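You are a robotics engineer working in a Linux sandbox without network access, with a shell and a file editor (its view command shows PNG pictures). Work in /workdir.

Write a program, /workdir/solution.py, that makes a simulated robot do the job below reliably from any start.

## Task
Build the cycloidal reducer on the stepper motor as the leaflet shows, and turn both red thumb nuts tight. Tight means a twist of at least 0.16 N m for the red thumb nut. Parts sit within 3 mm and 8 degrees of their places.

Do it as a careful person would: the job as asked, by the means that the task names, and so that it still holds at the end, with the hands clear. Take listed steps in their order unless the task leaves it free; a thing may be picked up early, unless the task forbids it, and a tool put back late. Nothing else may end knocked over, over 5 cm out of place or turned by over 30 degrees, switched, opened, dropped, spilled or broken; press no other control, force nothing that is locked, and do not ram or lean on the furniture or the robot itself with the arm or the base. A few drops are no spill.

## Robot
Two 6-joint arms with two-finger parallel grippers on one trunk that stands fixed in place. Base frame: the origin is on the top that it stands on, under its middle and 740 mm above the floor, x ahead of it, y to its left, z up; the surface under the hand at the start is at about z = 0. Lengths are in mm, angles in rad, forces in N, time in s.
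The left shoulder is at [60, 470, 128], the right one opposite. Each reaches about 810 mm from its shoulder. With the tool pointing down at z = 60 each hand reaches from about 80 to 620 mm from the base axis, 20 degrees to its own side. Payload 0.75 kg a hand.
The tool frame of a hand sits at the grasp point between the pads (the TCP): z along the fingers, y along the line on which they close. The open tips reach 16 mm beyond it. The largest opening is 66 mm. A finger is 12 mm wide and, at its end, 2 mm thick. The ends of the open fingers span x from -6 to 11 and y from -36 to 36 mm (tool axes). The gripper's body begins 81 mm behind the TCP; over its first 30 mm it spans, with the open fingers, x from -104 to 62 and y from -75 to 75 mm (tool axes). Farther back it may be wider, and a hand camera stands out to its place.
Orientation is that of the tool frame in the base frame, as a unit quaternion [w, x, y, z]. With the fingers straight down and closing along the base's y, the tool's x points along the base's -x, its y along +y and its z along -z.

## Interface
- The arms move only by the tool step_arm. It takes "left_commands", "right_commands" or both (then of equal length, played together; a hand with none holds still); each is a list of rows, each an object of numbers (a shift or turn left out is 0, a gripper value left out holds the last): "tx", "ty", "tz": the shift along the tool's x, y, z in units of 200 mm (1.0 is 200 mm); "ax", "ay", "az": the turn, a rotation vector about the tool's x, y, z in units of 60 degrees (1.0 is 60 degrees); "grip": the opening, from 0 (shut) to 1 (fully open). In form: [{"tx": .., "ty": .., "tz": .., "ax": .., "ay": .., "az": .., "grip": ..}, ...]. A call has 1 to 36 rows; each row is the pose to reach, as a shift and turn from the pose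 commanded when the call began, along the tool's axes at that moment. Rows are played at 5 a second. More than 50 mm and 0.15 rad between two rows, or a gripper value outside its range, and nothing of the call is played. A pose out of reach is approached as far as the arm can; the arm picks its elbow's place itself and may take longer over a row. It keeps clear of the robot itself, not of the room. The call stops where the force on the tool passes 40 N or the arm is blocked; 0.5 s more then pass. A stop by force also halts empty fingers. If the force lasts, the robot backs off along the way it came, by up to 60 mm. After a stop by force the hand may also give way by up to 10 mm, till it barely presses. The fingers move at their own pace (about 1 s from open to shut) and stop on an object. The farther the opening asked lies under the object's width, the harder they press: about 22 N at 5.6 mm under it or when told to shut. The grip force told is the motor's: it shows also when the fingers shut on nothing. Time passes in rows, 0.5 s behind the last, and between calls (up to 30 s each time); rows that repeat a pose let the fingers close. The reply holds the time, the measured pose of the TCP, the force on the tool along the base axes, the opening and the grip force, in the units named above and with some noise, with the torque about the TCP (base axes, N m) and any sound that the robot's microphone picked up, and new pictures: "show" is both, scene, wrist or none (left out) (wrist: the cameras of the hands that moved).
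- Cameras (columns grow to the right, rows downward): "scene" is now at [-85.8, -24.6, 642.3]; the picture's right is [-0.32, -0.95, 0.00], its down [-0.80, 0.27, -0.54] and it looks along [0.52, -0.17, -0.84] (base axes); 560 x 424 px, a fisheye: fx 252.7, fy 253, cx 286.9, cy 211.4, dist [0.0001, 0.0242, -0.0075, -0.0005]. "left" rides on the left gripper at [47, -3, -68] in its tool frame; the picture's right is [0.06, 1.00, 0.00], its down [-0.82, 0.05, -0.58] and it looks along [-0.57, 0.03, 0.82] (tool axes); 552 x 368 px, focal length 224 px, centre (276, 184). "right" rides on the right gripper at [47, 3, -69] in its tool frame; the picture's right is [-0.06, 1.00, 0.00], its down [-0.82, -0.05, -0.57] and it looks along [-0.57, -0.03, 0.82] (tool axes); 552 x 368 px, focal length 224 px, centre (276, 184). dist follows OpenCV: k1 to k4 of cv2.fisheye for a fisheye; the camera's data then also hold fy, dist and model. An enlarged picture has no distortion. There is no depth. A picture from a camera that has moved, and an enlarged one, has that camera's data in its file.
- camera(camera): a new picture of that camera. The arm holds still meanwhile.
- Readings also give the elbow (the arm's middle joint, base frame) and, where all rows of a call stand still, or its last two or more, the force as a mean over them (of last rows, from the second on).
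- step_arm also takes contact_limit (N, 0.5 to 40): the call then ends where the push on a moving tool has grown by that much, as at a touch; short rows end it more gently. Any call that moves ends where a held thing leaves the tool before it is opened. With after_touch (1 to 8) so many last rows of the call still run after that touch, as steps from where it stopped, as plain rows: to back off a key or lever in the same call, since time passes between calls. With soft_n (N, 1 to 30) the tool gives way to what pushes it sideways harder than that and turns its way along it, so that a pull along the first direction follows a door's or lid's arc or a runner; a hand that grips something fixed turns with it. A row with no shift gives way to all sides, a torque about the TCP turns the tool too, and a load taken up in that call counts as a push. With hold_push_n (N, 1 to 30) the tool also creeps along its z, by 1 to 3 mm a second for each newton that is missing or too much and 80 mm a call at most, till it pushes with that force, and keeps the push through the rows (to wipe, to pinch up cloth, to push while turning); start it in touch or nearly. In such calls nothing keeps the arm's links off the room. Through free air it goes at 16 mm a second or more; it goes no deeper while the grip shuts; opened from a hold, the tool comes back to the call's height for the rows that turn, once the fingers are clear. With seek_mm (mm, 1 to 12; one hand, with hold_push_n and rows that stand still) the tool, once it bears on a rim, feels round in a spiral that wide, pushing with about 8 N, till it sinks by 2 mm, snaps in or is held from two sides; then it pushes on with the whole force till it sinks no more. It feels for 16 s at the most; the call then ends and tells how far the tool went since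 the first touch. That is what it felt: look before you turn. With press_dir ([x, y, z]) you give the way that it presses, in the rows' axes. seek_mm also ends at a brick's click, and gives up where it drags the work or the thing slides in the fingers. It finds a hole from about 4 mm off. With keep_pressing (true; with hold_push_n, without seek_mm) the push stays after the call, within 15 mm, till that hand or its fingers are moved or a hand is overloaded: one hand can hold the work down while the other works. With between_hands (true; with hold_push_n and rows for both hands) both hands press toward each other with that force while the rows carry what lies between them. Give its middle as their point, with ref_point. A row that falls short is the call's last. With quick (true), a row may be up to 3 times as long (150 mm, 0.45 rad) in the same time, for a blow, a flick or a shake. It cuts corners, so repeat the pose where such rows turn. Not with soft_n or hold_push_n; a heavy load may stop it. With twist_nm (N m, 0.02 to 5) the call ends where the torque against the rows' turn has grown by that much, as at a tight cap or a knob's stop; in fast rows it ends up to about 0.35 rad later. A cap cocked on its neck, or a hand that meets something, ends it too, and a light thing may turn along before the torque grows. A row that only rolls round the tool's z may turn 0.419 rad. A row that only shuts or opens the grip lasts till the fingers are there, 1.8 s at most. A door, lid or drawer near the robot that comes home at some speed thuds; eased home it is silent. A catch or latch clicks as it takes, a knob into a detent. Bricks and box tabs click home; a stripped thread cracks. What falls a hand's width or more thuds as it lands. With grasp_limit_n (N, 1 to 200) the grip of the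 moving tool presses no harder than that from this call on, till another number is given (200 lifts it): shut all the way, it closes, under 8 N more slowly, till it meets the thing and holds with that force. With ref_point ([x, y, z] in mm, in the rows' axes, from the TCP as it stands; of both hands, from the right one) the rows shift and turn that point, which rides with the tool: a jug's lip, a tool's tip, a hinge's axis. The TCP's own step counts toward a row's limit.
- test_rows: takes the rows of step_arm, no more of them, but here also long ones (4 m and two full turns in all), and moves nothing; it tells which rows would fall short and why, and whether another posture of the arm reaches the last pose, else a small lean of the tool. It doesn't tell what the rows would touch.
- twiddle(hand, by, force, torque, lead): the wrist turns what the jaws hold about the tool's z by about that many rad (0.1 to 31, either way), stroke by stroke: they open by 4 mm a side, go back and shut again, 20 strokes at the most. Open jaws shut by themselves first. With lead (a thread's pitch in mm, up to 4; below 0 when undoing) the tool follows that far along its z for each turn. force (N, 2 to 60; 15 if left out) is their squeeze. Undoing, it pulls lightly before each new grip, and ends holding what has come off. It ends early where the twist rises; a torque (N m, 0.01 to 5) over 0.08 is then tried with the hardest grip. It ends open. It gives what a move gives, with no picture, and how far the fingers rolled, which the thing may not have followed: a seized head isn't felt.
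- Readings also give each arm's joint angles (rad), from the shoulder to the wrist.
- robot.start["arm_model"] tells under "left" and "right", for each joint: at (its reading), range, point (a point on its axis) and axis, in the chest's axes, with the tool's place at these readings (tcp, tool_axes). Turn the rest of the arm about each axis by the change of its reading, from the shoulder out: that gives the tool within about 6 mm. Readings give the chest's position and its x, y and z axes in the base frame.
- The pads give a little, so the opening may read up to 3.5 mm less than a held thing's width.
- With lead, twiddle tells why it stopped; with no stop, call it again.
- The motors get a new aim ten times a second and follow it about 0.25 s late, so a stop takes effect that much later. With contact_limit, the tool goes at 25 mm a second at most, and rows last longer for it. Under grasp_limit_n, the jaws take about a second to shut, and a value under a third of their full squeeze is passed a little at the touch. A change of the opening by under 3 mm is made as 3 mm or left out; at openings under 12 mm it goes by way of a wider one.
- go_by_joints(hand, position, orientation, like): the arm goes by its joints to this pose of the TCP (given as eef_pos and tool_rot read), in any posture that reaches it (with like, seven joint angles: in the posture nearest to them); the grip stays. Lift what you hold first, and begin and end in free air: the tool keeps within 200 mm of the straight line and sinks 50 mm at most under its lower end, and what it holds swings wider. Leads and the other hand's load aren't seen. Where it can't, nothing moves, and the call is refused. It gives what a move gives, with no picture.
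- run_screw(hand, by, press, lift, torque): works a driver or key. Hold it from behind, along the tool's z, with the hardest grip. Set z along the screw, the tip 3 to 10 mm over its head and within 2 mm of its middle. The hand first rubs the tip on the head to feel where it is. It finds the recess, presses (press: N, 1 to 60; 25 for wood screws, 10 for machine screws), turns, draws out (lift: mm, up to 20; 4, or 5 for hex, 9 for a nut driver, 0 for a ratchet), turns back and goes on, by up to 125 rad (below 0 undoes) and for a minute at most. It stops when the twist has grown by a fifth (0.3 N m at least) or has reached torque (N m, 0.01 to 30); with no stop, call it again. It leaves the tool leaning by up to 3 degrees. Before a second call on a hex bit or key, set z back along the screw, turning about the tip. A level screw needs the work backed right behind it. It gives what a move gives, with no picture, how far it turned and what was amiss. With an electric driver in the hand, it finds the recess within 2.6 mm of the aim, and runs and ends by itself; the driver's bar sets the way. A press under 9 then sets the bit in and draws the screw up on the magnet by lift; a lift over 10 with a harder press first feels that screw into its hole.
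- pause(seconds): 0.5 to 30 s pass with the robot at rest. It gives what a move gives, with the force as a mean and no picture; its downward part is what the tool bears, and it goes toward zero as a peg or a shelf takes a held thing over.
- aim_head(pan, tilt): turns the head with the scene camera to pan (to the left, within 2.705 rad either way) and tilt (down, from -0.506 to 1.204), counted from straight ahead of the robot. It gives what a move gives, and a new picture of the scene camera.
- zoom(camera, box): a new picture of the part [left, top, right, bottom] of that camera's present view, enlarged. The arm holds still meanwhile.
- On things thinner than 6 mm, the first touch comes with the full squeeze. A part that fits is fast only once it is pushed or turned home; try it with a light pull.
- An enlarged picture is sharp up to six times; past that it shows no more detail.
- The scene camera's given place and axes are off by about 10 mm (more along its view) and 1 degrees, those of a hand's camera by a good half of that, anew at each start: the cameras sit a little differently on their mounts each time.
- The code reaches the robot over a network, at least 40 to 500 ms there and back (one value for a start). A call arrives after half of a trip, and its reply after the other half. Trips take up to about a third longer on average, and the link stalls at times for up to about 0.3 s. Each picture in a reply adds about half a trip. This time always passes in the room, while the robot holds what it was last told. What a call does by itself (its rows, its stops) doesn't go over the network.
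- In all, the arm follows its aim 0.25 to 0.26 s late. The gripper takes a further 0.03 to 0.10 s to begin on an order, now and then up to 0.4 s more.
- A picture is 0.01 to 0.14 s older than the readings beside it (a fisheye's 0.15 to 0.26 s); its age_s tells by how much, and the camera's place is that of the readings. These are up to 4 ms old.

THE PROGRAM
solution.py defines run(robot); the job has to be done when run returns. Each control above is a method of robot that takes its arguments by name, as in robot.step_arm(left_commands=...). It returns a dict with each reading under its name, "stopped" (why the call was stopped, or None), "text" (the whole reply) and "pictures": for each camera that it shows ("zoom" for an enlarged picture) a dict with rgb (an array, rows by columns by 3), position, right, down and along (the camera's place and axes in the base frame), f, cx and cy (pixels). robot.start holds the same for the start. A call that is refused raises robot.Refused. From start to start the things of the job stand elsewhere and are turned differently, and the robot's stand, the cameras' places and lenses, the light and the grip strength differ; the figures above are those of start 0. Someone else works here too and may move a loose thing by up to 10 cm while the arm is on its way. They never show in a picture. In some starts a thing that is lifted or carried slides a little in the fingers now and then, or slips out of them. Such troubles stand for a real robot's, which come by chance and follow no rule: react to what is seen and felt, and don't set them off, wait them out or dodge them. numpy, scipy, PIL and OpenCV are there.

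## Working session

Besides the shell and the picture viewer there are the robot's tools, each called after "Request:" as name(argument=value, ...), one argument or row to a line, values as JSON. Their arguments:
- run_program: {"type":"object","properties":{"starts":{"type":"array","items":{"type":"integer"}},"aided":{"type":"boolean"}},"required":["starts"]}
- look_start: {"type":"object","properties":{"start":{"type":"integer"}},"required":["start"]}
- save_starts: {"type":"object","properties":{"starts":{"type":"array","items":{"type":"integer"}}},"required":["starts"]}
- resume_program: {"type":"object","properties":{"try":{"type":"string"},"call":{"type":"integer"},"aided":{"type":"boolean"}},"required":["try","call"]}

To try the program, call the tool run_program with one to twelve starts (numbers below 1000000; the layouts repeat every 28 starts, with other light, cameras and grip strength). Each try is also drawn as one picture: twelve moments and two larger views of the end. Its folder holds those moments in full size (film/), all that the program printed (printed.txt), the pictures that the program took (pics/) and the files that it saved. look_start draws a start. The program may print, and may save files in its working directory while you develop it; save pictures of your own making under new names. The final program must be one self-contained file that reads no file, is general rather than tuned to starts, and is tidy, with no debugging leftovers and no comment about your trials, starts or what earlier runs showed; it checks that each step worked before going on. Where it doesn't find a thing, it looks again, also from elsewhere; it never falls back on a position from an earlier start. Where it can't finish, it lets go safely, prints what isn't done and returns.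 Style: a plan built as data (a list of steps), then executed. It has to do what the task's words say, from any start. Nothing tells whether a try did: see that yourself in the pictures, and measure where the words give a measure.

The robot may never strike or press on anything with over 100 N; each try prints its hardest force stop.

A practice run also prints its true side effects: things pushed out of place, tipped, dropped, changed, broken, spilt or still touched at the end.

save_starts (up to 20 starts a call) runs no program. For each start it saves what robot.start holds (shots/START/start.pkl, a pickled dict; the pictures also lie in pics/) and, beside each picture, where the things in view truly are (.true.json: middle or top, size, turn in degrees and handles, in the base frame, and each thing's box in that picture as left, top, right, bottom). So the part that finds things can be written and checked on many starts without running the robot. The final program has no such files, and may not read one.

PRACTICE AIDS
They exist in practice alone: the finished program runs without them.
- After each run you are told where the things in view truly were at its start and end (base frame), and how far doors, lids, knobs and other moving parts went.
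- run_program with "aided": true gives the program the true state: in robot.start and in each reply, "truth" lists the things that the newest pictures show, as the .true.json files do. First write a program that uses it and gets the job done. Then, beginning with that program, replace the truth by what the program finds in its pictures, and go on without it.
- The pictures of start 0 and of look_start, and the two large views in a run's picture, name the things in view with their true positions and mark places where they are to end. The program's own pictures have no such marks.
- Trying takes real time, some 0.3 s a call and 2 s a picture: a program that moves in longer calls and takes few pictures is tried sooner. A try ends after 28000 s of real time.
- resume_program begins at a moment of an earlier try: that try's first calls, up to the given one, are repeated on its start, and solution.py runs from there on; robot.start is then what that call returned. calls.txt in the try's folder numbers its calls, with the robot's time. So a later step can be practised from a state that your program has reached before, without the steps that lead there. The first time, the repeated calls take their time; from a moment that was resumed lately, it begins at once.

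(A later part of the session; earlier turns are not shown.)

View /workdir/pics/m.png

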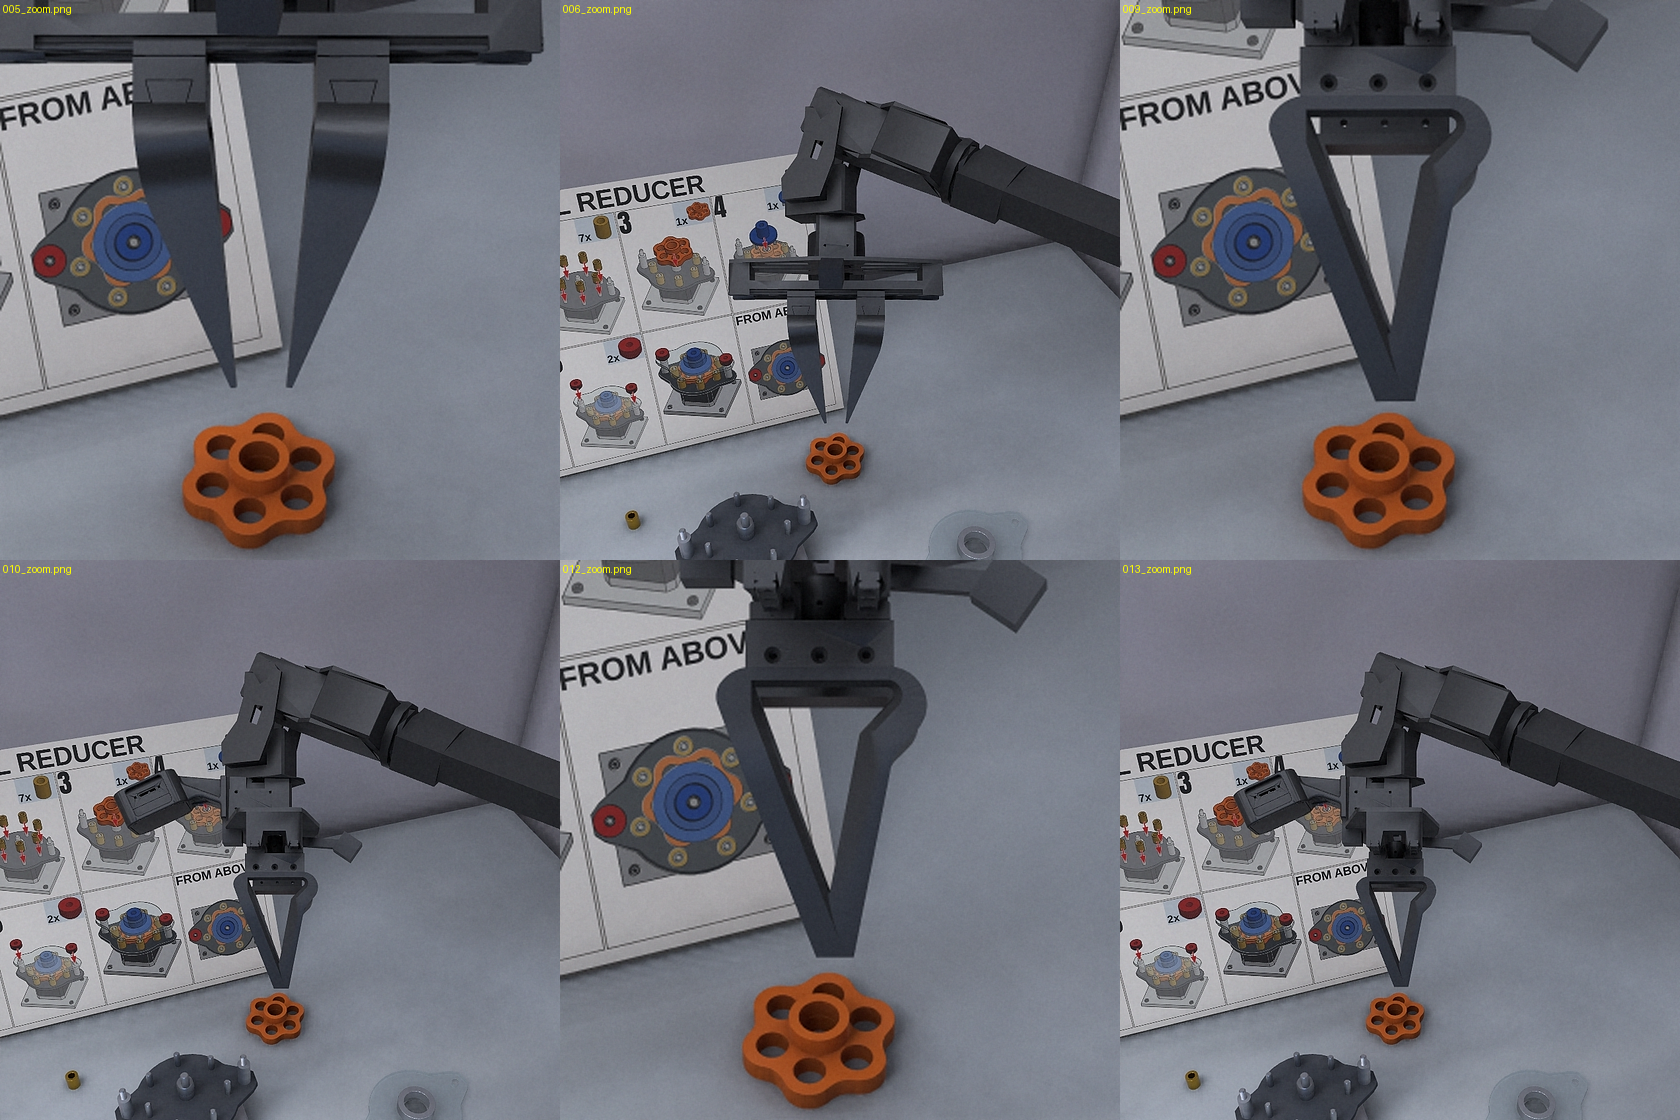

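```bash
cd /workdir && ls -la . src dev runs && cat build.py
```

```text
.:
total 76
drwxr-xr-x  8 agent agent  4096 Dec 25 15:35 .
drwxr-xr-x 22 root  root   4096 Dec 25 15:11 ..
-rw-r--r--  1 agent agent   205 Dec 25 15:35 build.py
drwxr-xr-x  2 agent agent  4096 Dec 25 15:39 dev
-rw-r--r--  1 agent agent   648 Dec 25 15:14 mont.py
drwxr-xr-x  2 agent agent  4096 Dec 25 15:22 pics
drwxr-xr-x 10 agent agent  4096 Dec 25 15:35 runs
drwxr-xr-x 16 agent agent  4096 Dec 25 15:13 shots
-rw-r--r--  1 agent agent   424 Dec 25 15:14 showtruth.py
-rw-r--r--  1 agent agent 25232 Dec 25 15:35 solution.py
drwxr-xr-x  2 agent agent  4096 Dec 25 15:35 src
drwxr-xr-x  3 agent agent  4096 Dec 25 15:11 start0

dev:
total 188
drwxr-xr-x 2 agent agent  4096 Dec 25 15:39 .
drwxr-xr-x 8 agent agent  4096 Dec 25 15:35 ..
-rw-r--r-- 1 agent agent 35403 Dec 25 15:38 006_start2.pkl
-rw-r--r-- 1 agent agent 35403 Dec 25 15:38 006_start3.pkl
-rw-r--r-- 1 agent agent 35403 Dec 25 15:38 006_start8.pkl
-rw-r--r-- 1 agent agent   749 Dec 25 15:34 draw.py
-rw-r--r-- 1 agent agent  5644 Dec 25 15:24 fitlib.py
-rw-r--r-- 1 agent agent   600 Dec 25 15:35 head.py
-rw-r--r-- 1 agent agent  1048 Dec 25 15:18 kin.py
-rw-r--r-- 1 agent agent   341 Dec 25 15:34 lib.py
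-rw-r--r-- 1 agent agent   922 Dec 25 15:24 m1.pkl
-rw-r--r-- 1 agent agent  1507 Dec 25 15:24 m1.py
-rw-r--r-- 1 agent agent  1438 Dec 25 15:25 m2.pkl
-rw-r--r-- 1 agent agent  1983 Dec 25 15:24 m2.py
-rw-r--r-- 1 agent agent  2437 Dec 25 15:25 m3.pkl
-rw-r--r-- 1 agent agent  1940 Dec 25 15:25 m3.py
-rw-r--r-- 1 agent agent  3508 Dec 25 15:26 m4.py
-rw-r--r-- 1 agent agent   767 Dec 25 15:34 t1.py
-rw-r--r-- 1 agent agent  1199 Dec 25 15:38 t2.py
-rw-r--r-- 1 agent agent  1072 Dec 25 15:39 t3.py
-rw-r--r-- 1 agent agent  1869 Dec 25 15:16 x0.py
-rw-r--r-- 1 agent agent  1667 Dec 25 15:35 x1.py

runs:
total 40
drwxr-xr-x 10 agent agent 4096 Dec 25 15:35 .
drwxr-xr-x  8 agent agent 4096 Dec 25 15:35 ..
drwxr-xr-x  4 agent agent 4096 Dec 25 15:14 002_start5
drwxr-xr-x  4 agent agent 4096 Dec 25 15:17 003_start5
drwxr-xr-x  4 agent agent 4096 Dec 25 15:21 004_start5
drwxr-xr-x  4 agent agent 4096 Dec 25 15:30 005_start0
drwxr-xr-x  4 agent agent 4096 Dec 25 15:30 005_start5
drwxr-xr-x  4 agent agent 4096 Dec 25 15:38 006_start2
drwxr-xr-x  4 agent agent 4096 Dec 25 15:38 006_start3
drwxr-xr-x  4 agent agent 4096 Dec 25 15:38 006_start8

src:
total 40
drwxr-xr-x 2 agent agent 4096 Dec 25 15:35 .
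drwxr-xr-x 8 agent agent 4096 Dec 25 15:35 ..
-rw-r--r-- 1 agent agent 2275 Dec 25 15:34 a_geom.py
-rw-r--r-- 1 agent agent 7374 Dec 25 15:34 b_shapes.py
-rw-r--r-- 1 agent agent 8198 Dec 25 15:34 c_vision.py
-rw-r--r-- 1 agent agent 5118 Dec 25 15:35 d_arm.py
import glob,sys
t=''.join(open(f).read() for f in sorted(glob.glob('src/*.py')))
for f in sys.argv[1:]: t+=open(f).read()
open('solution.py','w').write(t.rstrip('\n')+'\n')
compile(t,'solution.py','exec')
```

```bash
cd /workdir && cat src/a_geom.py src/b_shapes.py
```

```text
"""Builds the cycloidal reducer on the stepper motor and turns both thumb nuts tight.

The head camera finds the parts.  Everything fine is measured by fitting the parts' edges in the
picture of the working hand, because the arms' own readings are off by millimetres and degrees.
Poses are 4x4 matrices; lengths are in mm, angles in rad.
"""
import cv2
import numpy as np
from scipy.spatial import ConvexHull
from scipy.spatial.transform import Rotation

TURN = 2 * np.pi
UP = np.array([0.0, 0.0, 1.0])


class Trouble(Exception):
    """An attempt did not work; another one may."""


# ---------------------------------------------------------------- poses

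def rot(vector):
    return cv2.Rodrigues(np.asarray(vector, float))[0]


def rotvec(matrix):
    return Rotation.from_matrix(matrix[:3, :3]).as_rotvec()


def pose(place=(0, 0, 0), turn=(0, 0, 0)):
    """A pose from a place and a rotation matrix or vector."""
    out = np.eye(4)
    out[:3, :3] = turn if np.ndim(turn) == 2 else rot(turn)
    out[:3, 3] = place
    return out


def spin(angle):
    return pose(turn=(0, 0, angle))


def inv(T):
    return pose(-T[:3, :3].T @ T[:3, 3], T[:3, :3].T)


def carry(T, points):
    return np.asarray(points, float) @ T[:3, :3].T + T[:3, 3]


def unit(v):
    return v / (np.linalg.norm(v, axis=-1, keepdims=True) + 1e-12)


def wrap(angle, period=TURN):
    return (angle + period / 2) % period - period / 2


def heading(T):
    return np.arctan2(T[1, 0], T[0, 0])


def swing(a, b):
    """The shortest rotation that takes direction a to direction b."""
    axis = np.cross(a, b)
    return rot(unit(axis) * np.arctan2(np.linalg.norm(axis), np.dot(a, b)))


def slant(T):
    return np.arccos(np.clip(T[2, 2], -1, 1))


def ring(radius, count):
    angles = np.arange(count) * TURN / count
    return radius * np.c_[np.cos(angles), np.sin(angles)]


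def grid(*axes):
    return np.stack(np.meshgrid(*axes, indexing="ij"), -1).reshape(-1, len(axes)).astype(float)


def span(half, step):
    count = int(round(half / step))
    return np.arange(-count, count + 1) * step


def downward(place, yaw):
    """The tool pose with the fingers straight down and the hand camera looking towards yaw."""
    return pose(place, rot((0, 0, yaw)) @ np.diag([-1.0, 1.0, -1.0]))


# ---------------------------------------------------------------- shapes

class Shape:
    """A part made of upright pieces.

    rods: (x, y, foot z, top z, foot radius, top radius); rims: (x, y, z, radius) circles that show;
    slabs: (outline, foot z, top z); lines: (from, to) marks.  pitch is the spacing of edge points.
    """

    def __init__(self, rods=(), rims=(), slabs=(), lines=(), pitch=1.5, clear=False, outline_only=False):
        self.rods, self.slabs, self.pitch = list(rods), list(slabs), pitch
        self.clear, self.outline_only = clear, outline_only
        self.fixed = []
        for x, y, z, radius in rims:
            arc = ring(radius, max(10, int(TURN * radius / pitch)))
            self.fixed.append((np.c_[arc + (x, y), np.full(len(arc), z)],
                               np.c_[-arc[:, 1], arc[:, 0], np.zeros(len(arc))]))
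        for a, b in np.asarray(lines, float):
            points = np.linspace(a, b, int(np.linalg.norm(b - a) / pitch) + 3)[1:-1]
            self.fixed.append((points, np.tile(b - a, (len(points), 1))))
        self.stencils = []
        for outline, _, _ in self.slabs:
            stencil = np.zeros((800, 800), np.uint8)
            cv2.fillPoly(stencil, [np.round(outline * 5 + 400).astype(np.int32)], 1)
            self.stencils.append((cv2.distanceTransform(1 - stencil, cv2.DIST_L2, 3)
                                  - cv2.distanceTransform(stencil, cv2.DIST_L2, 3)) / 5)

    def edges(self, eye):
        """Points and directions of the edges that an eye at this place sees."""
        pieces = list(self.fixed)
        for x, y, z0, z1, r0, r1 in self.rods:
            towards = eye[:2] - (x, y)
            taper = (r1 - r0) / (z1 - z0)
            cosine = (r0 + taper * (eye[2] - z0)) / (np.hypot(*towards) + 1e-9)
            count = int((z1 - z0) / self.pitch)
            if abs(cosine) < 0.9 and count > 1:
                part = (np.arange(count) + 0.5) / count
                for side in (1, -1):
                    angle = np.arctan2(towards[1], towards[0]) + side * np.arccos(cosine)
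                    out = np.array([np.cos(angle), np.sin(angle)])
                    pieces.append((np.c_[(x, y) + (r0 + (r1 - r0) * part)[:, None] * out, z0 + (z1 - z0) * part],
                                   np.tile([*(taper * out), 1], (count, 1))))
        for outline, z0, z1 in self.slabs:
            along = np.roll(outline, -1, 0) - outline
            middle = outline + along / 2
            near = ((eye[:2] - middle) * np.c_[along[:, 1], -along[:, 0]]).sum(1) > 0
            for z, keep in ((z0, near), (z1, ~near | (not self.outline_only))):
                pieces.append((np.c_[middle[keep], np.full(keep.sum(), z)], np.c_[along[keep], np.zeros(keep.sum())]))
        points, directions = (np.vstack(column) for column in zip(*pieces))
        seen = ~self.hides(points, eye, -0.08)
        return points[seen], unit(directions[seen])

    def hides(self, points, eye, margin):
        """Which of the points this shape, grown by margin, hides from the eye."""
        ray = eye - points
        hidden = np.zeros(len(points), bool)
        for x, y, z0, z1, r0, r1 in self.rods:
            enter = np.maximum((z0 - margin - points[:, 2]) / ray[:, 2], 0)
            leave = (z1 + margin - points[:, 2]) / ray[:, 2]
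            off = points[:, :2] - (x, y)
            t = np.clip(-(off * ray[:, :2]).sum(1) / ((ray[:, :2] ** 2).sum(1) + 1e-9), enter, np.maximum(enter, leave))
            radius = np.interp(points[:, 2] + t * ray[:, 2], (z0, z1), (r0, r1))
            hidden |= (leave > enter) & (np.linalg.norm(off + t[:, None] * ray[:, :2], axis=1) < radius + margin)
        for (_, z0, z1), stencil in zip(self.slabs, self.stencils):
            for z in () if self.clear else (z0 + 0.1, (z0 + z1) / 2, z1 - 0.1):
                t = (z - points[:, 2]) / ray[:, 2]
                cell = np.clip(np.round((points[:, :2] + t[:, None] * ray[:, :2]) * 5 + 400), 0, 799).astype(int)
                hidden |= (t > 0) & (stencil[cell[:, 1], cell[:, 0]] < (margin if margin > 0 else -0.3))
        return hidden


class Hull:
    """A convex body."""

    def __init__(self, corners):
        self.planes = ConvexHull(corners).equations

    def hides(self, points, eye, margin):
        depth = points @ self.planes[:, :3].T + self.planes[:, 3] - margin
        rate = (eye - points) @ self.planes[:, :3].T + 1e-9
        t = -depth / rate
        return np.where(rate < 0, t, 0).max(1).clip(0) < np.where(rate > 0, t, 1).min(1).clip(None, 1)


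def eared_outline(radius):
    """The outline of the motor's plate and of the cover: a circle with two ears on the y axis."""
    angles = np.linspace(0, 1.04, 25)
    quarter = [radius * np.c_[np.cos(angles), np.sin(angles)]]
    for corner, count in (((12.77, 61.04), 11), ((6.9, 66.81), 4), ((0, 66.81), 3)):
        quarter.append(np.linspace(quarter[-1][-1], corner, count + 1)[1:])
    quarter = np.vstack(quarter)
    half = np.vstack([quarter[:-1], quarter[:0:-1] * (-1, 1)])
    return np.vstack([half, -half])


def lobed_outline():
    """The disc's cycloid, with a lobe on the x axis."""
    t = np.arange(144) * TURN / 144
    path = PIN_CIRCLE * np.exp(1j * t) + CAM_OFFSET * np.exp(7j * t)
    normal = PIN_CIRCLE * np.exp(1j * t) + 7 * CAM_OFFSET * np.exp(7j * t)
    edge = path - 7.0 * normal / abs(normal)
    return np.c_[edge.real, edge.imag]


# The motor's frame has its origin on the shaft, in the plate's top face, and its x axis through pin 0.
PLATE_HEIGHT = 62.0
PIN_CIRCLE, CAM_OFFSET = 38.0, 3.0
PINS = ring(PIN_CIRCLE, 7)
POSTS = np.array([[0.0, 56.0], [0.0, -56.0]])
HOLES = ring(21.0, 6)
PIN_TOP, CAM_TOP, SHAFT_TOP, POST_TOP, STUD_TOP = 17.9, 19.0, 33.9, 25.9, 37.9

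MOTOR = Shape(
    rods=[rod for x, y in PINS for rod in ((x, y, 0, 16.2, 3, 3), (x, y, 16.2, PIN_TOP, 3, 2.06))]
    + [rod for x, y in POSTS for rod in ((x, y, 0, POST_TOP, 6, 6), (x, y, POST_TOP, 36, 2.92, 2.92),
                                         (x, y, 36, STUD_TOP, 2.92, 1.94))]
    + [(CAM_OFFSET, 0, 0, 17.55, 8, 8), (CAM_OFFSET, 0, 17.55, CAM_TOP, 8, 7.27),
       (0, 0, CAM_TOP, 32, 4, 4), (0, 0, 32, SHAFT_TOP, 4, 3.05)],
    rims=[rim for x, y in PINS for rim in ((x, y, 0, 3), (x, y, PIN_TOP, 2.06))]
    + [rim for x, y in POSTS for rim in ((x, y, 0, 6), (x, y, POST_TOP, 6), (x, y, STUD_TOP, 1.94))]
    + [(CAM_OFFSET, 0, 0, 8), (CAM_OFFSET, 0, CAM_TOP, 7.27), (0, 0, SHAFT_TOP, 3.05)],
    slabs=[(eared_outline(48.74), -5.58, -0.65)], outline_only=True)
ROLLER = Shape(rods=[(0, 0, 0, 16, 6.5, 6.5)], rims=[(0, 0, 0, 6.5), (0, 0, 16, 6.5), (0, 0, 16, 3.66)], pitch=0.5)
NUT = Shape(rods=[(0, 0, 0, 4, 8.3, 8.3), (0, 0, 4, 13, 10.75, 10.75)],
            rims=[(0, 0, 0, 8.3), (0, 0, 4, 10.75), (0, 0, 13, 10.75), (0, 0, 13, 3.3)], pitch=0.6)
DISC = Shape(rods=[(0, 0, 9.8, 20, 13, 13)], slabs=[(lobed_outline(), 0, 9.8)],
             rims=[(0, 0, 20, 13), (0, 0, 20, 8.64)] + [(x, y, 9.8, 6.93) for x, y in HOLES])
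FLANGE = Shape(rods=[(0, 0, 17, 22, 27, 27), (0, 0, 22, 47, 12, 12)],
               rims=[(0, 0, 17, 27), (0, 0, 22, 27), (0, 0, 22, 12), (0, 0, 47, 12), (0, 0, 47, 4.73)], pitch=1.0)
COVER = Shape(rods=[(0, 0, 4, 16, 18, 18)], slabs=[(eared_outline(47), 0, 4)], clear=True,
              rims=[(0, 0, 4, 18), (0, 0, 16, 18), (0, 0, 16, 12.6)] + [(x, y, 4, 3.7) for x, y in POSTS])
```

```bash
cd /workdir && cat src/c_vision.py src/d_arm.py
```

```text
# ---------------------------------------------------------------- pictures

class View:
    """One picture with its camera."""

    def __init__(self, picture):
        self.picture = picture
        self.rgb = np.asarray(picture["rgb"])
        axes = np.c_[picture["right"], picture["down"], picture["along"]]
        self.pose = pose(picture["position"], Rotation.from_matrix(axes).as_matrix())
        self.f = picture["f"]
        self.centre = np.array([picture["cx"], picture["cy"]]) - 0.5
        self.size = np.array(self.rgb.shape[1::-1])
        self.tone = np.sqrt(self.rgb.astype(np.float32) + 6) * 16
        self.fields = {}

    def project(self, points):
        """Pixels of points in the camera's frame."""
        flat = points[..., :2] / np.maximum(points[..., 2:], 1e-3)
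        if self.picture.get("model") == "fisheye":
            radius = np.linalg.norm(flat, axis=-1, keepdims=True) + 1e-9
            angle = np.arctan(radius)
            flat = flat / radius * angle * np.polyval([*self.picture["dist"][::-1], 1], angle ** 2)
        return flat * self.f + self.centre

    def rays(self, pixels):
        flat = (np.asarray(pixels, float) - self.centre) / self.f
        return np.concatenate([flat, np.ones_like(flat[..., :1])], -1)

    def shows(self, pixels, border=3):
        return ((pixels > border) & (pixels < self.size - 1 - border)).all(-1)

    def field(self, blur):
        """How clearly an edge runs through each pixel, with its doubled angle, as two channels."""
        if blur not in self.fields:
            smooth = cv2.GaussianBlur(self.tone, (0, 0), 1.0)
            gx, gy = cv2.Sobel(smooth, -1, 1, 0) / 8, cv2.Sobel(smooth, -1, 0, 1) / 8
            xx, yy, xy = (gx * gx).sum(2), (gy * gy).sum(2), (gx * gy).sum(2)
            field = np.dstack([xx - yy, 2 * xy]) / (xx + yy + 6 * np.median(xx + yy) + 0.5)[..., None]
            self.fields[blur] = cv2.GaussianBlur(field, (0, 0), blur)
        return self.fields[blur]

    def outline(self, shape, T, blockers=()):
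        """The shape's edge points in sight at pose T, with their pixels and their normals in the picture."""
        points, directions = shape.edges(inv(T)[:3, 3])
        seen = np.ones(len(points), bool)
        for body, B, margin in blockers:
            seen &= ~body.hides(carry(inv(B) @ T, points), inv(B)[:3, 3], margin)
        points, directions = points[seen], directions[seen]
        pixels = self.project(carry(T, points))
        along = unit(self.project(carry(T, points + 0.01 * directions)) - pixels)
        return points, pixels, np.c_[along[:, 1], -along[:, 0]]

    def scan(self, shape, T, shifts, blockers=(), blur=1.5, most=260):
        """How well the picture's edges match the shape at T after each of these shifts."""
        points, _, normals = self.outline(shape, T, blockers)
        every = max(1, len(points) // most)
        points, normals = carry(T, points[::every]), normals[::every]
        doubled = np.c_[normals[:, 0] ** 2 - normals[:, 1] ** 2, 2 * normals[:, 0] * normals[:, 1]].astype(np.float32)
        scores = np.zeros(len(shifts))
        for first in range(0, len(shifts) if len(points) else 0, 4000):
            pixels = self.project(points + shifts[first:first + 4000, None]).astype(np.float32)
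            found = cv2.remap(self.field(blur), pixels, None, cv2.INTER_LINEAR)
            scores[first:first + 4000] = (found * doubled).sum(2).mean(1)
        return scores

    def nearest_edges(self, pixels, normals, reach):
        """For each pixel, how far along its normal an edge lies, and how clear that edge is (0 to 1)."""
        steps = np.arange(-reach - 1, reach + 1.01, 0.5)
        line = pixels[:, None] + steps[:, None] * normals[:, None]
        across = np.c_[-normals[:, 1], normals[:, 0]][:, None]
        profile = np.mean([cv2.remap(self.tone, (line + k * across).astype(np.float32), None, cv2.INTER_LINEAR,
                                     borderMode=cv2.BORDER_REPLICATE) for k in (-1.5, -0.5, 0.5, 1.5)], 0)
        slope, steps = np.linalg.norm(profile[:, 4:] - profile[:, :-4], axis=2), steps[2:-2]
        peak = np.zeros(slope.shape, bool)
        peak[:, 1:-1] = (slope[:, 1:-1] >= slope[:, 2:]) & (slope[:, 1:-1] > slope[:, :-2])
        merit = peak * slope ** 0.7 * np.exp(-0.5 * (steps / (0.6 * reach)) ** 2)
        best, row = np.clip(merit.argmax(1), 1, len(steps) - 2), np.arange(len(pixels))
        before, at, after = slope[row, best - 1], slope[row, best], slope[row, best + 1]
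        offset = steps[best] + 0.25 * np.clip((before - after) / np.minimum(before - 2 * at + after, -1e-6), -2, 2)
        return offset, np.clip((at - 4) / 14, 0, 1) * peak[row, best]

    def fit(self, shape, T, blockers=(), spread=(5, 5, 5, 0.1, 0.1, 0.1), reaches=(7, 5, 3.5, 2.5, 2, 2), prior=None):
        """Moves the shape from pose T onto the picture's edges.

        spread tells how far the pose may be from the prior one, along and about the shape's own axes.
        """
        prior = T if prior is None else prior
        stiffness = np.diag(1 / np.square(spread))
        for reach in reaches:
            points, pixels, normals = self.outline(shape, T, blockers)
            inside = self.shows(pixels)
            if inside.sum() < 12:
                return Fit(T, 0.0, 0, np.diag(np.square(spread)))
            points, pixels, normals = points[inside], pixels[inside], normals[inside]
            offset, clarity = self.nearest_edges(pixels, normals, reach)
            goal = pixels + offset[:, None] * normals
            for _ in range(3):
                seen = carry(T, points)
                miss = ((self.project(seen) - goal) * normals).sum(1)
                pull = np.c_[normals, -(normals * seen[:, :2]).sum(1) / seen[:, 2]] * (self.f / seen[:, 2:]) @ T[:3, :3]
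                jacobian = np.c_[pull, np.cross(points, pull)]
                weight = clarity / (1 + (miss / (reach / 4)) ** 2) ** 2 / (reach / 3) ** 2
                away = inv(prior) @ T
                information = jacobian.T @ (jacobian * weight[:, None]) + stiffness
                step = -np.linalg.solve(information, jacobian.T @ (weight * miss)
                                        + stiffness @ np.r_[away[:3, 3], rotvec(away)])
                T = T @ pose(step[:3], step[3:])
        hits = (np.minimum(clarity * 3, 1) * (abs(miss) < 0.9)).sum()
        return Fit(T, hits / len(points), hits, np.linalg.inv(information))

    def search(self, shape, T, blockers=(), far=(8, 8, 8), turns=(0,), spread=(5, 5, 5, 0.1, 0.1, 0.1), tries=3):
        """The best fit within far of pose T (along the shape's own axes), also turned about its axis."""
        step = max(2.5 * T[2, 3] / self.f, max(far) / 16)
        blur = round(max(1.5, 0.6 * step * self.f / T[2, 3]), 0)
        sight = unit(T[:3, 3])
        axes = swing(UP, sight)
        reach = np.linalg.norm(axes.T @ T[:3, :3] * far, axis=1)
        shifts = grid(span(reach[0], step), span(reach[1], step), span(reach[2], 2.5 * step)) @ axes.T
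        shifts = shifts[(np.square(shifts @ T[:3, :3] / (np.array(far) + step)).sum(1)) <= 1]
        starts = []
        for turn in turns:
            scores = self.scan(shape, T @ spin(turn), shifts, blockers, blur)
            for _ in range(tries):
                best = scores.argmax()
                starts.append((scores[best], pose(shifts[best]) @ T @ spin(turn)))
                scores[np.linalg.norm(shifts - shifts[best], axis=1) < 3.5 * step] = -1
        starts.sort(key=lambda start: -start[0])
        fits = [self.fit(shape, S, blockers, spread) for _, S in starts[:tries]]
        return max(fits, key=lambda fit: fit.hits * fit.share)


class Fit:
    """A pose in the camera's frame, the share and number of edge points that agree, and its covariance."""

    def __init__(self, T, share, hits, covariance):
        self.T, self.share, self.hits, self.covariance = T, share, hits, covariance

    def doubt(self, point=(0, 0, 0)):
        """How unsure the sideways place of this point of the shape is."""
        jacobian = np.c_[np.eye(3), np.cross(np.eye(3), point).T][:2]
        return np.sqrt(np.trace(jacobian @ self.covariance @ jacobian.T))


# ---------------------------------------------------------------- arms

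JOINTS = [0, 1, 3, 4, 5, 6]
FULL_GAP = 66.0


class Arm:
    """One arm, steered joint by joint.

    A joint stays put until its command leads it by more than its friction band.  The middle and the
    half width of each band are learnt from every move and added to the commands.
    """

    def __init__(self, robot, side):
        self.robot, self.side = robot, side
        model, chest = robot.start["arm_model"][side], np.array(robot.start["chest position"])
        self.rest = np.array(model["at"])[JOINTS]
        self.limits = np.array(model["range"])[JOINTS]
        self.pivots = np.array(model["point"])[JOINTS] + chest
        self.axes = unit(np.array(model["axis"])[JOINTS])
        self.rest_pose = pose(np.array(model["tcp"]) + chest,
                              Rotation.from_matrix(np.transpose(model["tool_axes"])).as_matrix())
        self.shoulder = self.pivots[1]
        self.read(robot.start)
        self.command = self.T.copy()
        self.opening = FULL_GAP
        self.friction = np.array([[0, -11, 7, 0, -7, 0], [6, 12, 11, 3, 4, 7]]).T * 1e-3
        self.friction_doubt = np.array([np.diag([(0.6 * band + 0.003) ** 2, (0.3 * band) ** 2])
                                        for band in self.friction[:, 1]])

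    def read(self, reply):
        w, x, y, z = reply[self.side + "_tool_rot"]
        self.T = pose(reply[self.side + "_eef_pos"], Rotation.from_quat([x, y, z, w]).as_matrix())
        self.q = np.array(reply[self.side + "_joint angles"])[JOINTS]
        self.gap = reply[self.side + "_finger_gap"]
        self.force = np.array(reply[self.side + "_force"])

    def chain(self, q):
        """The tool's pose, the joints' places and the joints' axes at joint angles q."""
        T, pivots, axes = np.eye(4), [], []
        for pivot, axis, angle in zip(self.pivots, self.axes, q - self.rest):
            pivots.append(carry(T, pivot))
            axes.append(T[:3, :3] @ axis)
            turn = rot(axis * angle)
            T = T @ pose(pivot - turn @ pivot, turn)
        return T @ self.rest_pose, np.array(pivots), np.array(axes)

    def forward(self, q):
        return self.chain(q)[0]

    def inverse(self, goal, q):
        """The joint angles near q that reach the goal, or None."""
        q = np.array(q, float)
        for _ in range(30):
            T, pivots, axes = self.chain(q)
            miss = np.r_[goal[:3, 3] - T[:3, 3], cv2.Rodrigues(goal[:3, :3] @ T[:3, :3].T)[0].ravel()]
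            if abs(miss[:3]).max() < 0.01 and abs(miss[3:]).max() < 1e-4:
                return q
            step = np.linalg.lstsq(np.vstack([np.cross(axes, T[:3, 3] - pivots).T, axes.T]), miss, rcond=None)[0]
            q += step * min(1, 0.5 / abs(step[:5]).max())
        return None

    def play(self, poses, **options):
        """Commands these tool poses, one a row."""
        rows = []
        for T in poses:
            step = inv(self.command) @ T
            values = [*step[:3, 3] / 200, *rotvec(step) / (np.pi / 3), self.opening / FULL_GAP]
            rows.append(dict(zip(("tx", "ty", "tz", "ax", "ay", "az", "grip"), map(float, values))))
        reply = self.robot.step_arm(**{self.side + "_commands": rows}, **options)
        self.read(reply)
        self.command = self.T.copy() if reply["stopped"] else poses[-1]
        return reply

    def follow(self, path, moving=None, **options):
        """Drives the joints along a path of joint angles and leaves them resting in their bands."""
        path = np.vstack([self.q, path])
        middle, band = self.friction.T.copy()
        moving = np.ptp(path, axis=0) > 0.001 if moving is None else moving
        senses = np.sign(np.diff(path, axis=0)) * moving
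        poses = [self.forward(q + middle + sense * band) for q, sense in zip(path[1:], senses)]
        poses += [poses[-1]] * 2 + [self.forward(path[-1] + middle)]
        for first in range(0, len(poses), 20):
            reply = self.play(poses[first:first + 20], **options)
            if reply["stopped"]:
                return reply
        self.learn(path, senses[-1])
        return reply

    def learn(self, path, senses):
        """Updates the friction bands by where the joints came to rest."""
        travel = np.ptp(path, axis=0)[:5].max()
        for joint, sense in enumerate(senses):
            band = self.friction[joint, 1]
            doubt = self.friction_doubt[joint] + np.diag([(band * (0.04 + travel)) ** 2, (band * (0.04 + 0.2 * travel)) ** 2])
            if sense:
                short = path[-1, joint] - self.q[joint]
                if abs(self.q[joint] - path[0, joint]) < 0.001:
                    short += sense * 0.001
                row = np.array([1, sense])
                gain = doubt @ row / (row @ doubt @ row + (0.001 + 0.12 * band) ** 2)
                self.friction[joint] += gain * np.clip(short, -0.03, 0.03)
                self.friction[joint, 1] = np.clip(self.friction[joint, 1], 0.001, 0.04)
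                doubt -= np.outer(gain, row @ doubt)
            self.friction_doubt[joint] = doubt
```

```bash
cd /workdir && cat dev/lib.py dev/head.py dev/x1.py dev/t2.py mont.py showtruth.py
```

```text
import glob,pickle,sys,json,time
for _f in sorted(glob.glob('/workdir/src/*.py')): exec(compile(open(_f).read(),_f,'exec'))
np.set_printoptions(precision=2,suppress=True,linewidth=200)
exec(open('/workdir/dev/draw.py').read())
def loadpic(path):
    d=json.load(open(path[:-4]+'.json')); d['rgb']=cv2.imread(path)[...,::-1].copy(); return d

import pickle, time
np.set_printoptions(precision=2,suppress=True,linewidth=200)
LOG=[]
class Spy:
    def __init__(s,robot):
        s._r=robot; s.start=robot.start; s.Refused=robot.Refused; s.n=0; LOG.append(('start',{},robot.start))
    def __getattr__(s,name):
        def call(**kw):
            r=getattr(s._r,name)(**kw); s.n+=1; LOG.append((name,kw,{k:v for k,v in r.items() if k!='pictures'}))
            for p in r.get('pictures',{}).values(): p['call']=s.n
            if r.get('stopped'): print('   [%d] %s STOPPED: %s'%(s.n,name,r['stopped']))
            return r
        return call
def go(a,T,n=None):
    q0=a.q.copy(); seed=q0.copy()
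    q=a.inverse(T,seed); q[5]=wrap(q[5])
    n=n or int(max(np.linalg.norm(T[:3,3]-a.T[:3,3])/25,abs(q-q0).max()/.07))+1
    a.follow([q0+(q-q0)*f for f in np.arange(1,n+1)/n]); return q
def run(robot):
    robot=Spy(robot); A={s:Arm(robot,s) for s in ('left','right')}; out=[]
    v=View(robot.start['pictures']['scene']); C=inv(v.pose); g=grid(span(60,3),span(80,3),[0])
    m=g[v.scan(MOTOR,C@pose((305,-30,62)),g@C[:3,:3].T,blur=1.0).argmax(),:2]+(305,-30); print(m)
    rng=np.random.default_rng(1)
    for s,sg in (('left',1),('right',-1)): go(A[s],downward((280,sg*400,280),0))
    for s,sg in (('left',1),('right',-1)):
        a=A[s]; a.opening=13; P=np.r_[m,145]+(-10,sg*25,0)
        def pic(tag,q):
            p=robot.camera(camera=s)['pictures'][s]; out.append(dict(side=s,tag=tag,q=a.q.copy(),want=q,T=a.T.copy(),pic=p,m=m,gap=a.gap,fr=a.friction.copy()))
            print(s,tag,'dq',(a.q-q)*1e3,'dp',a.T[:3,3]-a.forward(q)[:3,3],'b',a.friction[:,0]*1e3,'d',a.friction[:,1]*1e3)
        go(a,downward(P+(0,0,60),0))
        for yaw in (0,1.5,-sg*.9): pic('yaw',go(a,downward(P,-sg*yaw if yaw==1.5 else yaw)))
        for i in range(10): pic('all',go(a,downward(P+rng.normal(size=3)*2.5,-sg*.9),2))
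        for i in range(8):
            q=a.q.copy(); q[3:5]+=rng.normal(size=2)*.005; a.follow([q],moving=np.array([0,0,0,1,1,0])); pic('wrist',q)
        for d in (.02,-.02,.02,-.02):
            q=a.q.copy(); q[1]+=d; a.follow([q],moving=np.array([0,1,0,0,0,0])); pic('j2',q)
        go(a,downward(P+(0,0,60),0)); go(a,downward((280,sg*400,280),0))
    pickle.dump((out,LOG),open('log.pkl','wb'))
exec(open('/workdir/dev/lib.py').read())
def fingers(gap,side,C):
    out=[]
    for sg in (1,-1):
        pts=[(x,sg*(gap/2+y),16-h) for h,xs,ys in ((0,(-6,6),(0,2)),(55,(-28,17),(3,24)),(75,(-32,28),(4,24))) for x in xs for y in ys]
        out.append((Hull(np.array(pts,float)),C,5))
    return out
res={}
for run in sys.argv[1:]:
    out,LOG=pickle.load(open(f'runs/{run}/log.pkl','rb')); W=None; last=None
    for o in out:
        v=View(o['pic']); Ci=inv(v.pose); bl=fingers(o['gap'],o['side'],Ci@o['T'])
        if o['tag']=='yaw': f=v.search(MOTOR,Ci@pose((*o['m'],62)),bl,far=(28,28,18),tries=5)
        else: f=v.search(MOTOR,Ci@W,bl,far=(4,4,4),tries=2)
        W=v.pose@f.T; o['W']=W; o['f']=f
        tip=carry(inv(W),carry(o['T'],(0,0,20))); o['tip']=tip
        d=tip-carry(o['T'],(0,0,20))+(*o['m'],62)
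        if o['tag']=='yaw' or run==sys.argv[1]: print(run,o['side'],o['tag'],'share %.2f %d doubt %.2f'%(f.share,f.hits,f.doubt()),'true-read',d,'rot',np.degrees(rotvec(inv(W))),'dq',np.round((o['q']-last)*1e3) if last is not None else '')
        last=o['q']
        o['pic']=None
    pickle.dump([{k:v for k,v in o.items() if k!='f'} for o in out],open(f'dev/{run}.pkl','wb'))
import sys
from PIL import Image, ImageDraw
def mont(files,out,cols=3,scale=1.0):
    ims=[Image.open(f).convert('RGB') for f in files]
    ims=[m.resize((int(m.width*scale),int(m.height*scale)),Image.LANCZOS) for m in ims]
    W=max(m.width for m in ims);H=max(m.height for m in ims)
    rows=(len(ims)+cols-1)//cols
    o=Image.new('RGB',(W*cols,H*rows))
    d=ImageDraw.Draw(o)
    for i,m in enumerate(ims):
        o.paste(m,((i%cols)*W,(i//cols)*H)); d.text(((i%cols)*W+3,(i//cols)*H+3),files[i].split('/')[-1],fill=(255,255,0))
    o.save(out)
if __name__=='__main__':
    mont(sys.argv[3:],'pics/m.png',int(sys.argv[1]),float(sys.argv[2]))
import json,sys,glob
for s in sys.argv[1:]:
    seen={}
    for f in glob.glob(f'shots/{s}/pics/*.true.json'):
        d=json.load(open(f))
        for t in d['things']:
            seen[(t['name'],tuple(t['centre']))]=t
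        for k in d:
            if k not in('things','time_s'): print(k,d[k])
    print('start',s)
    for k in sorted(seen):
        t=seen[k]
        print('  ',{a:b for a,b in t.items() if a!='box'})
```

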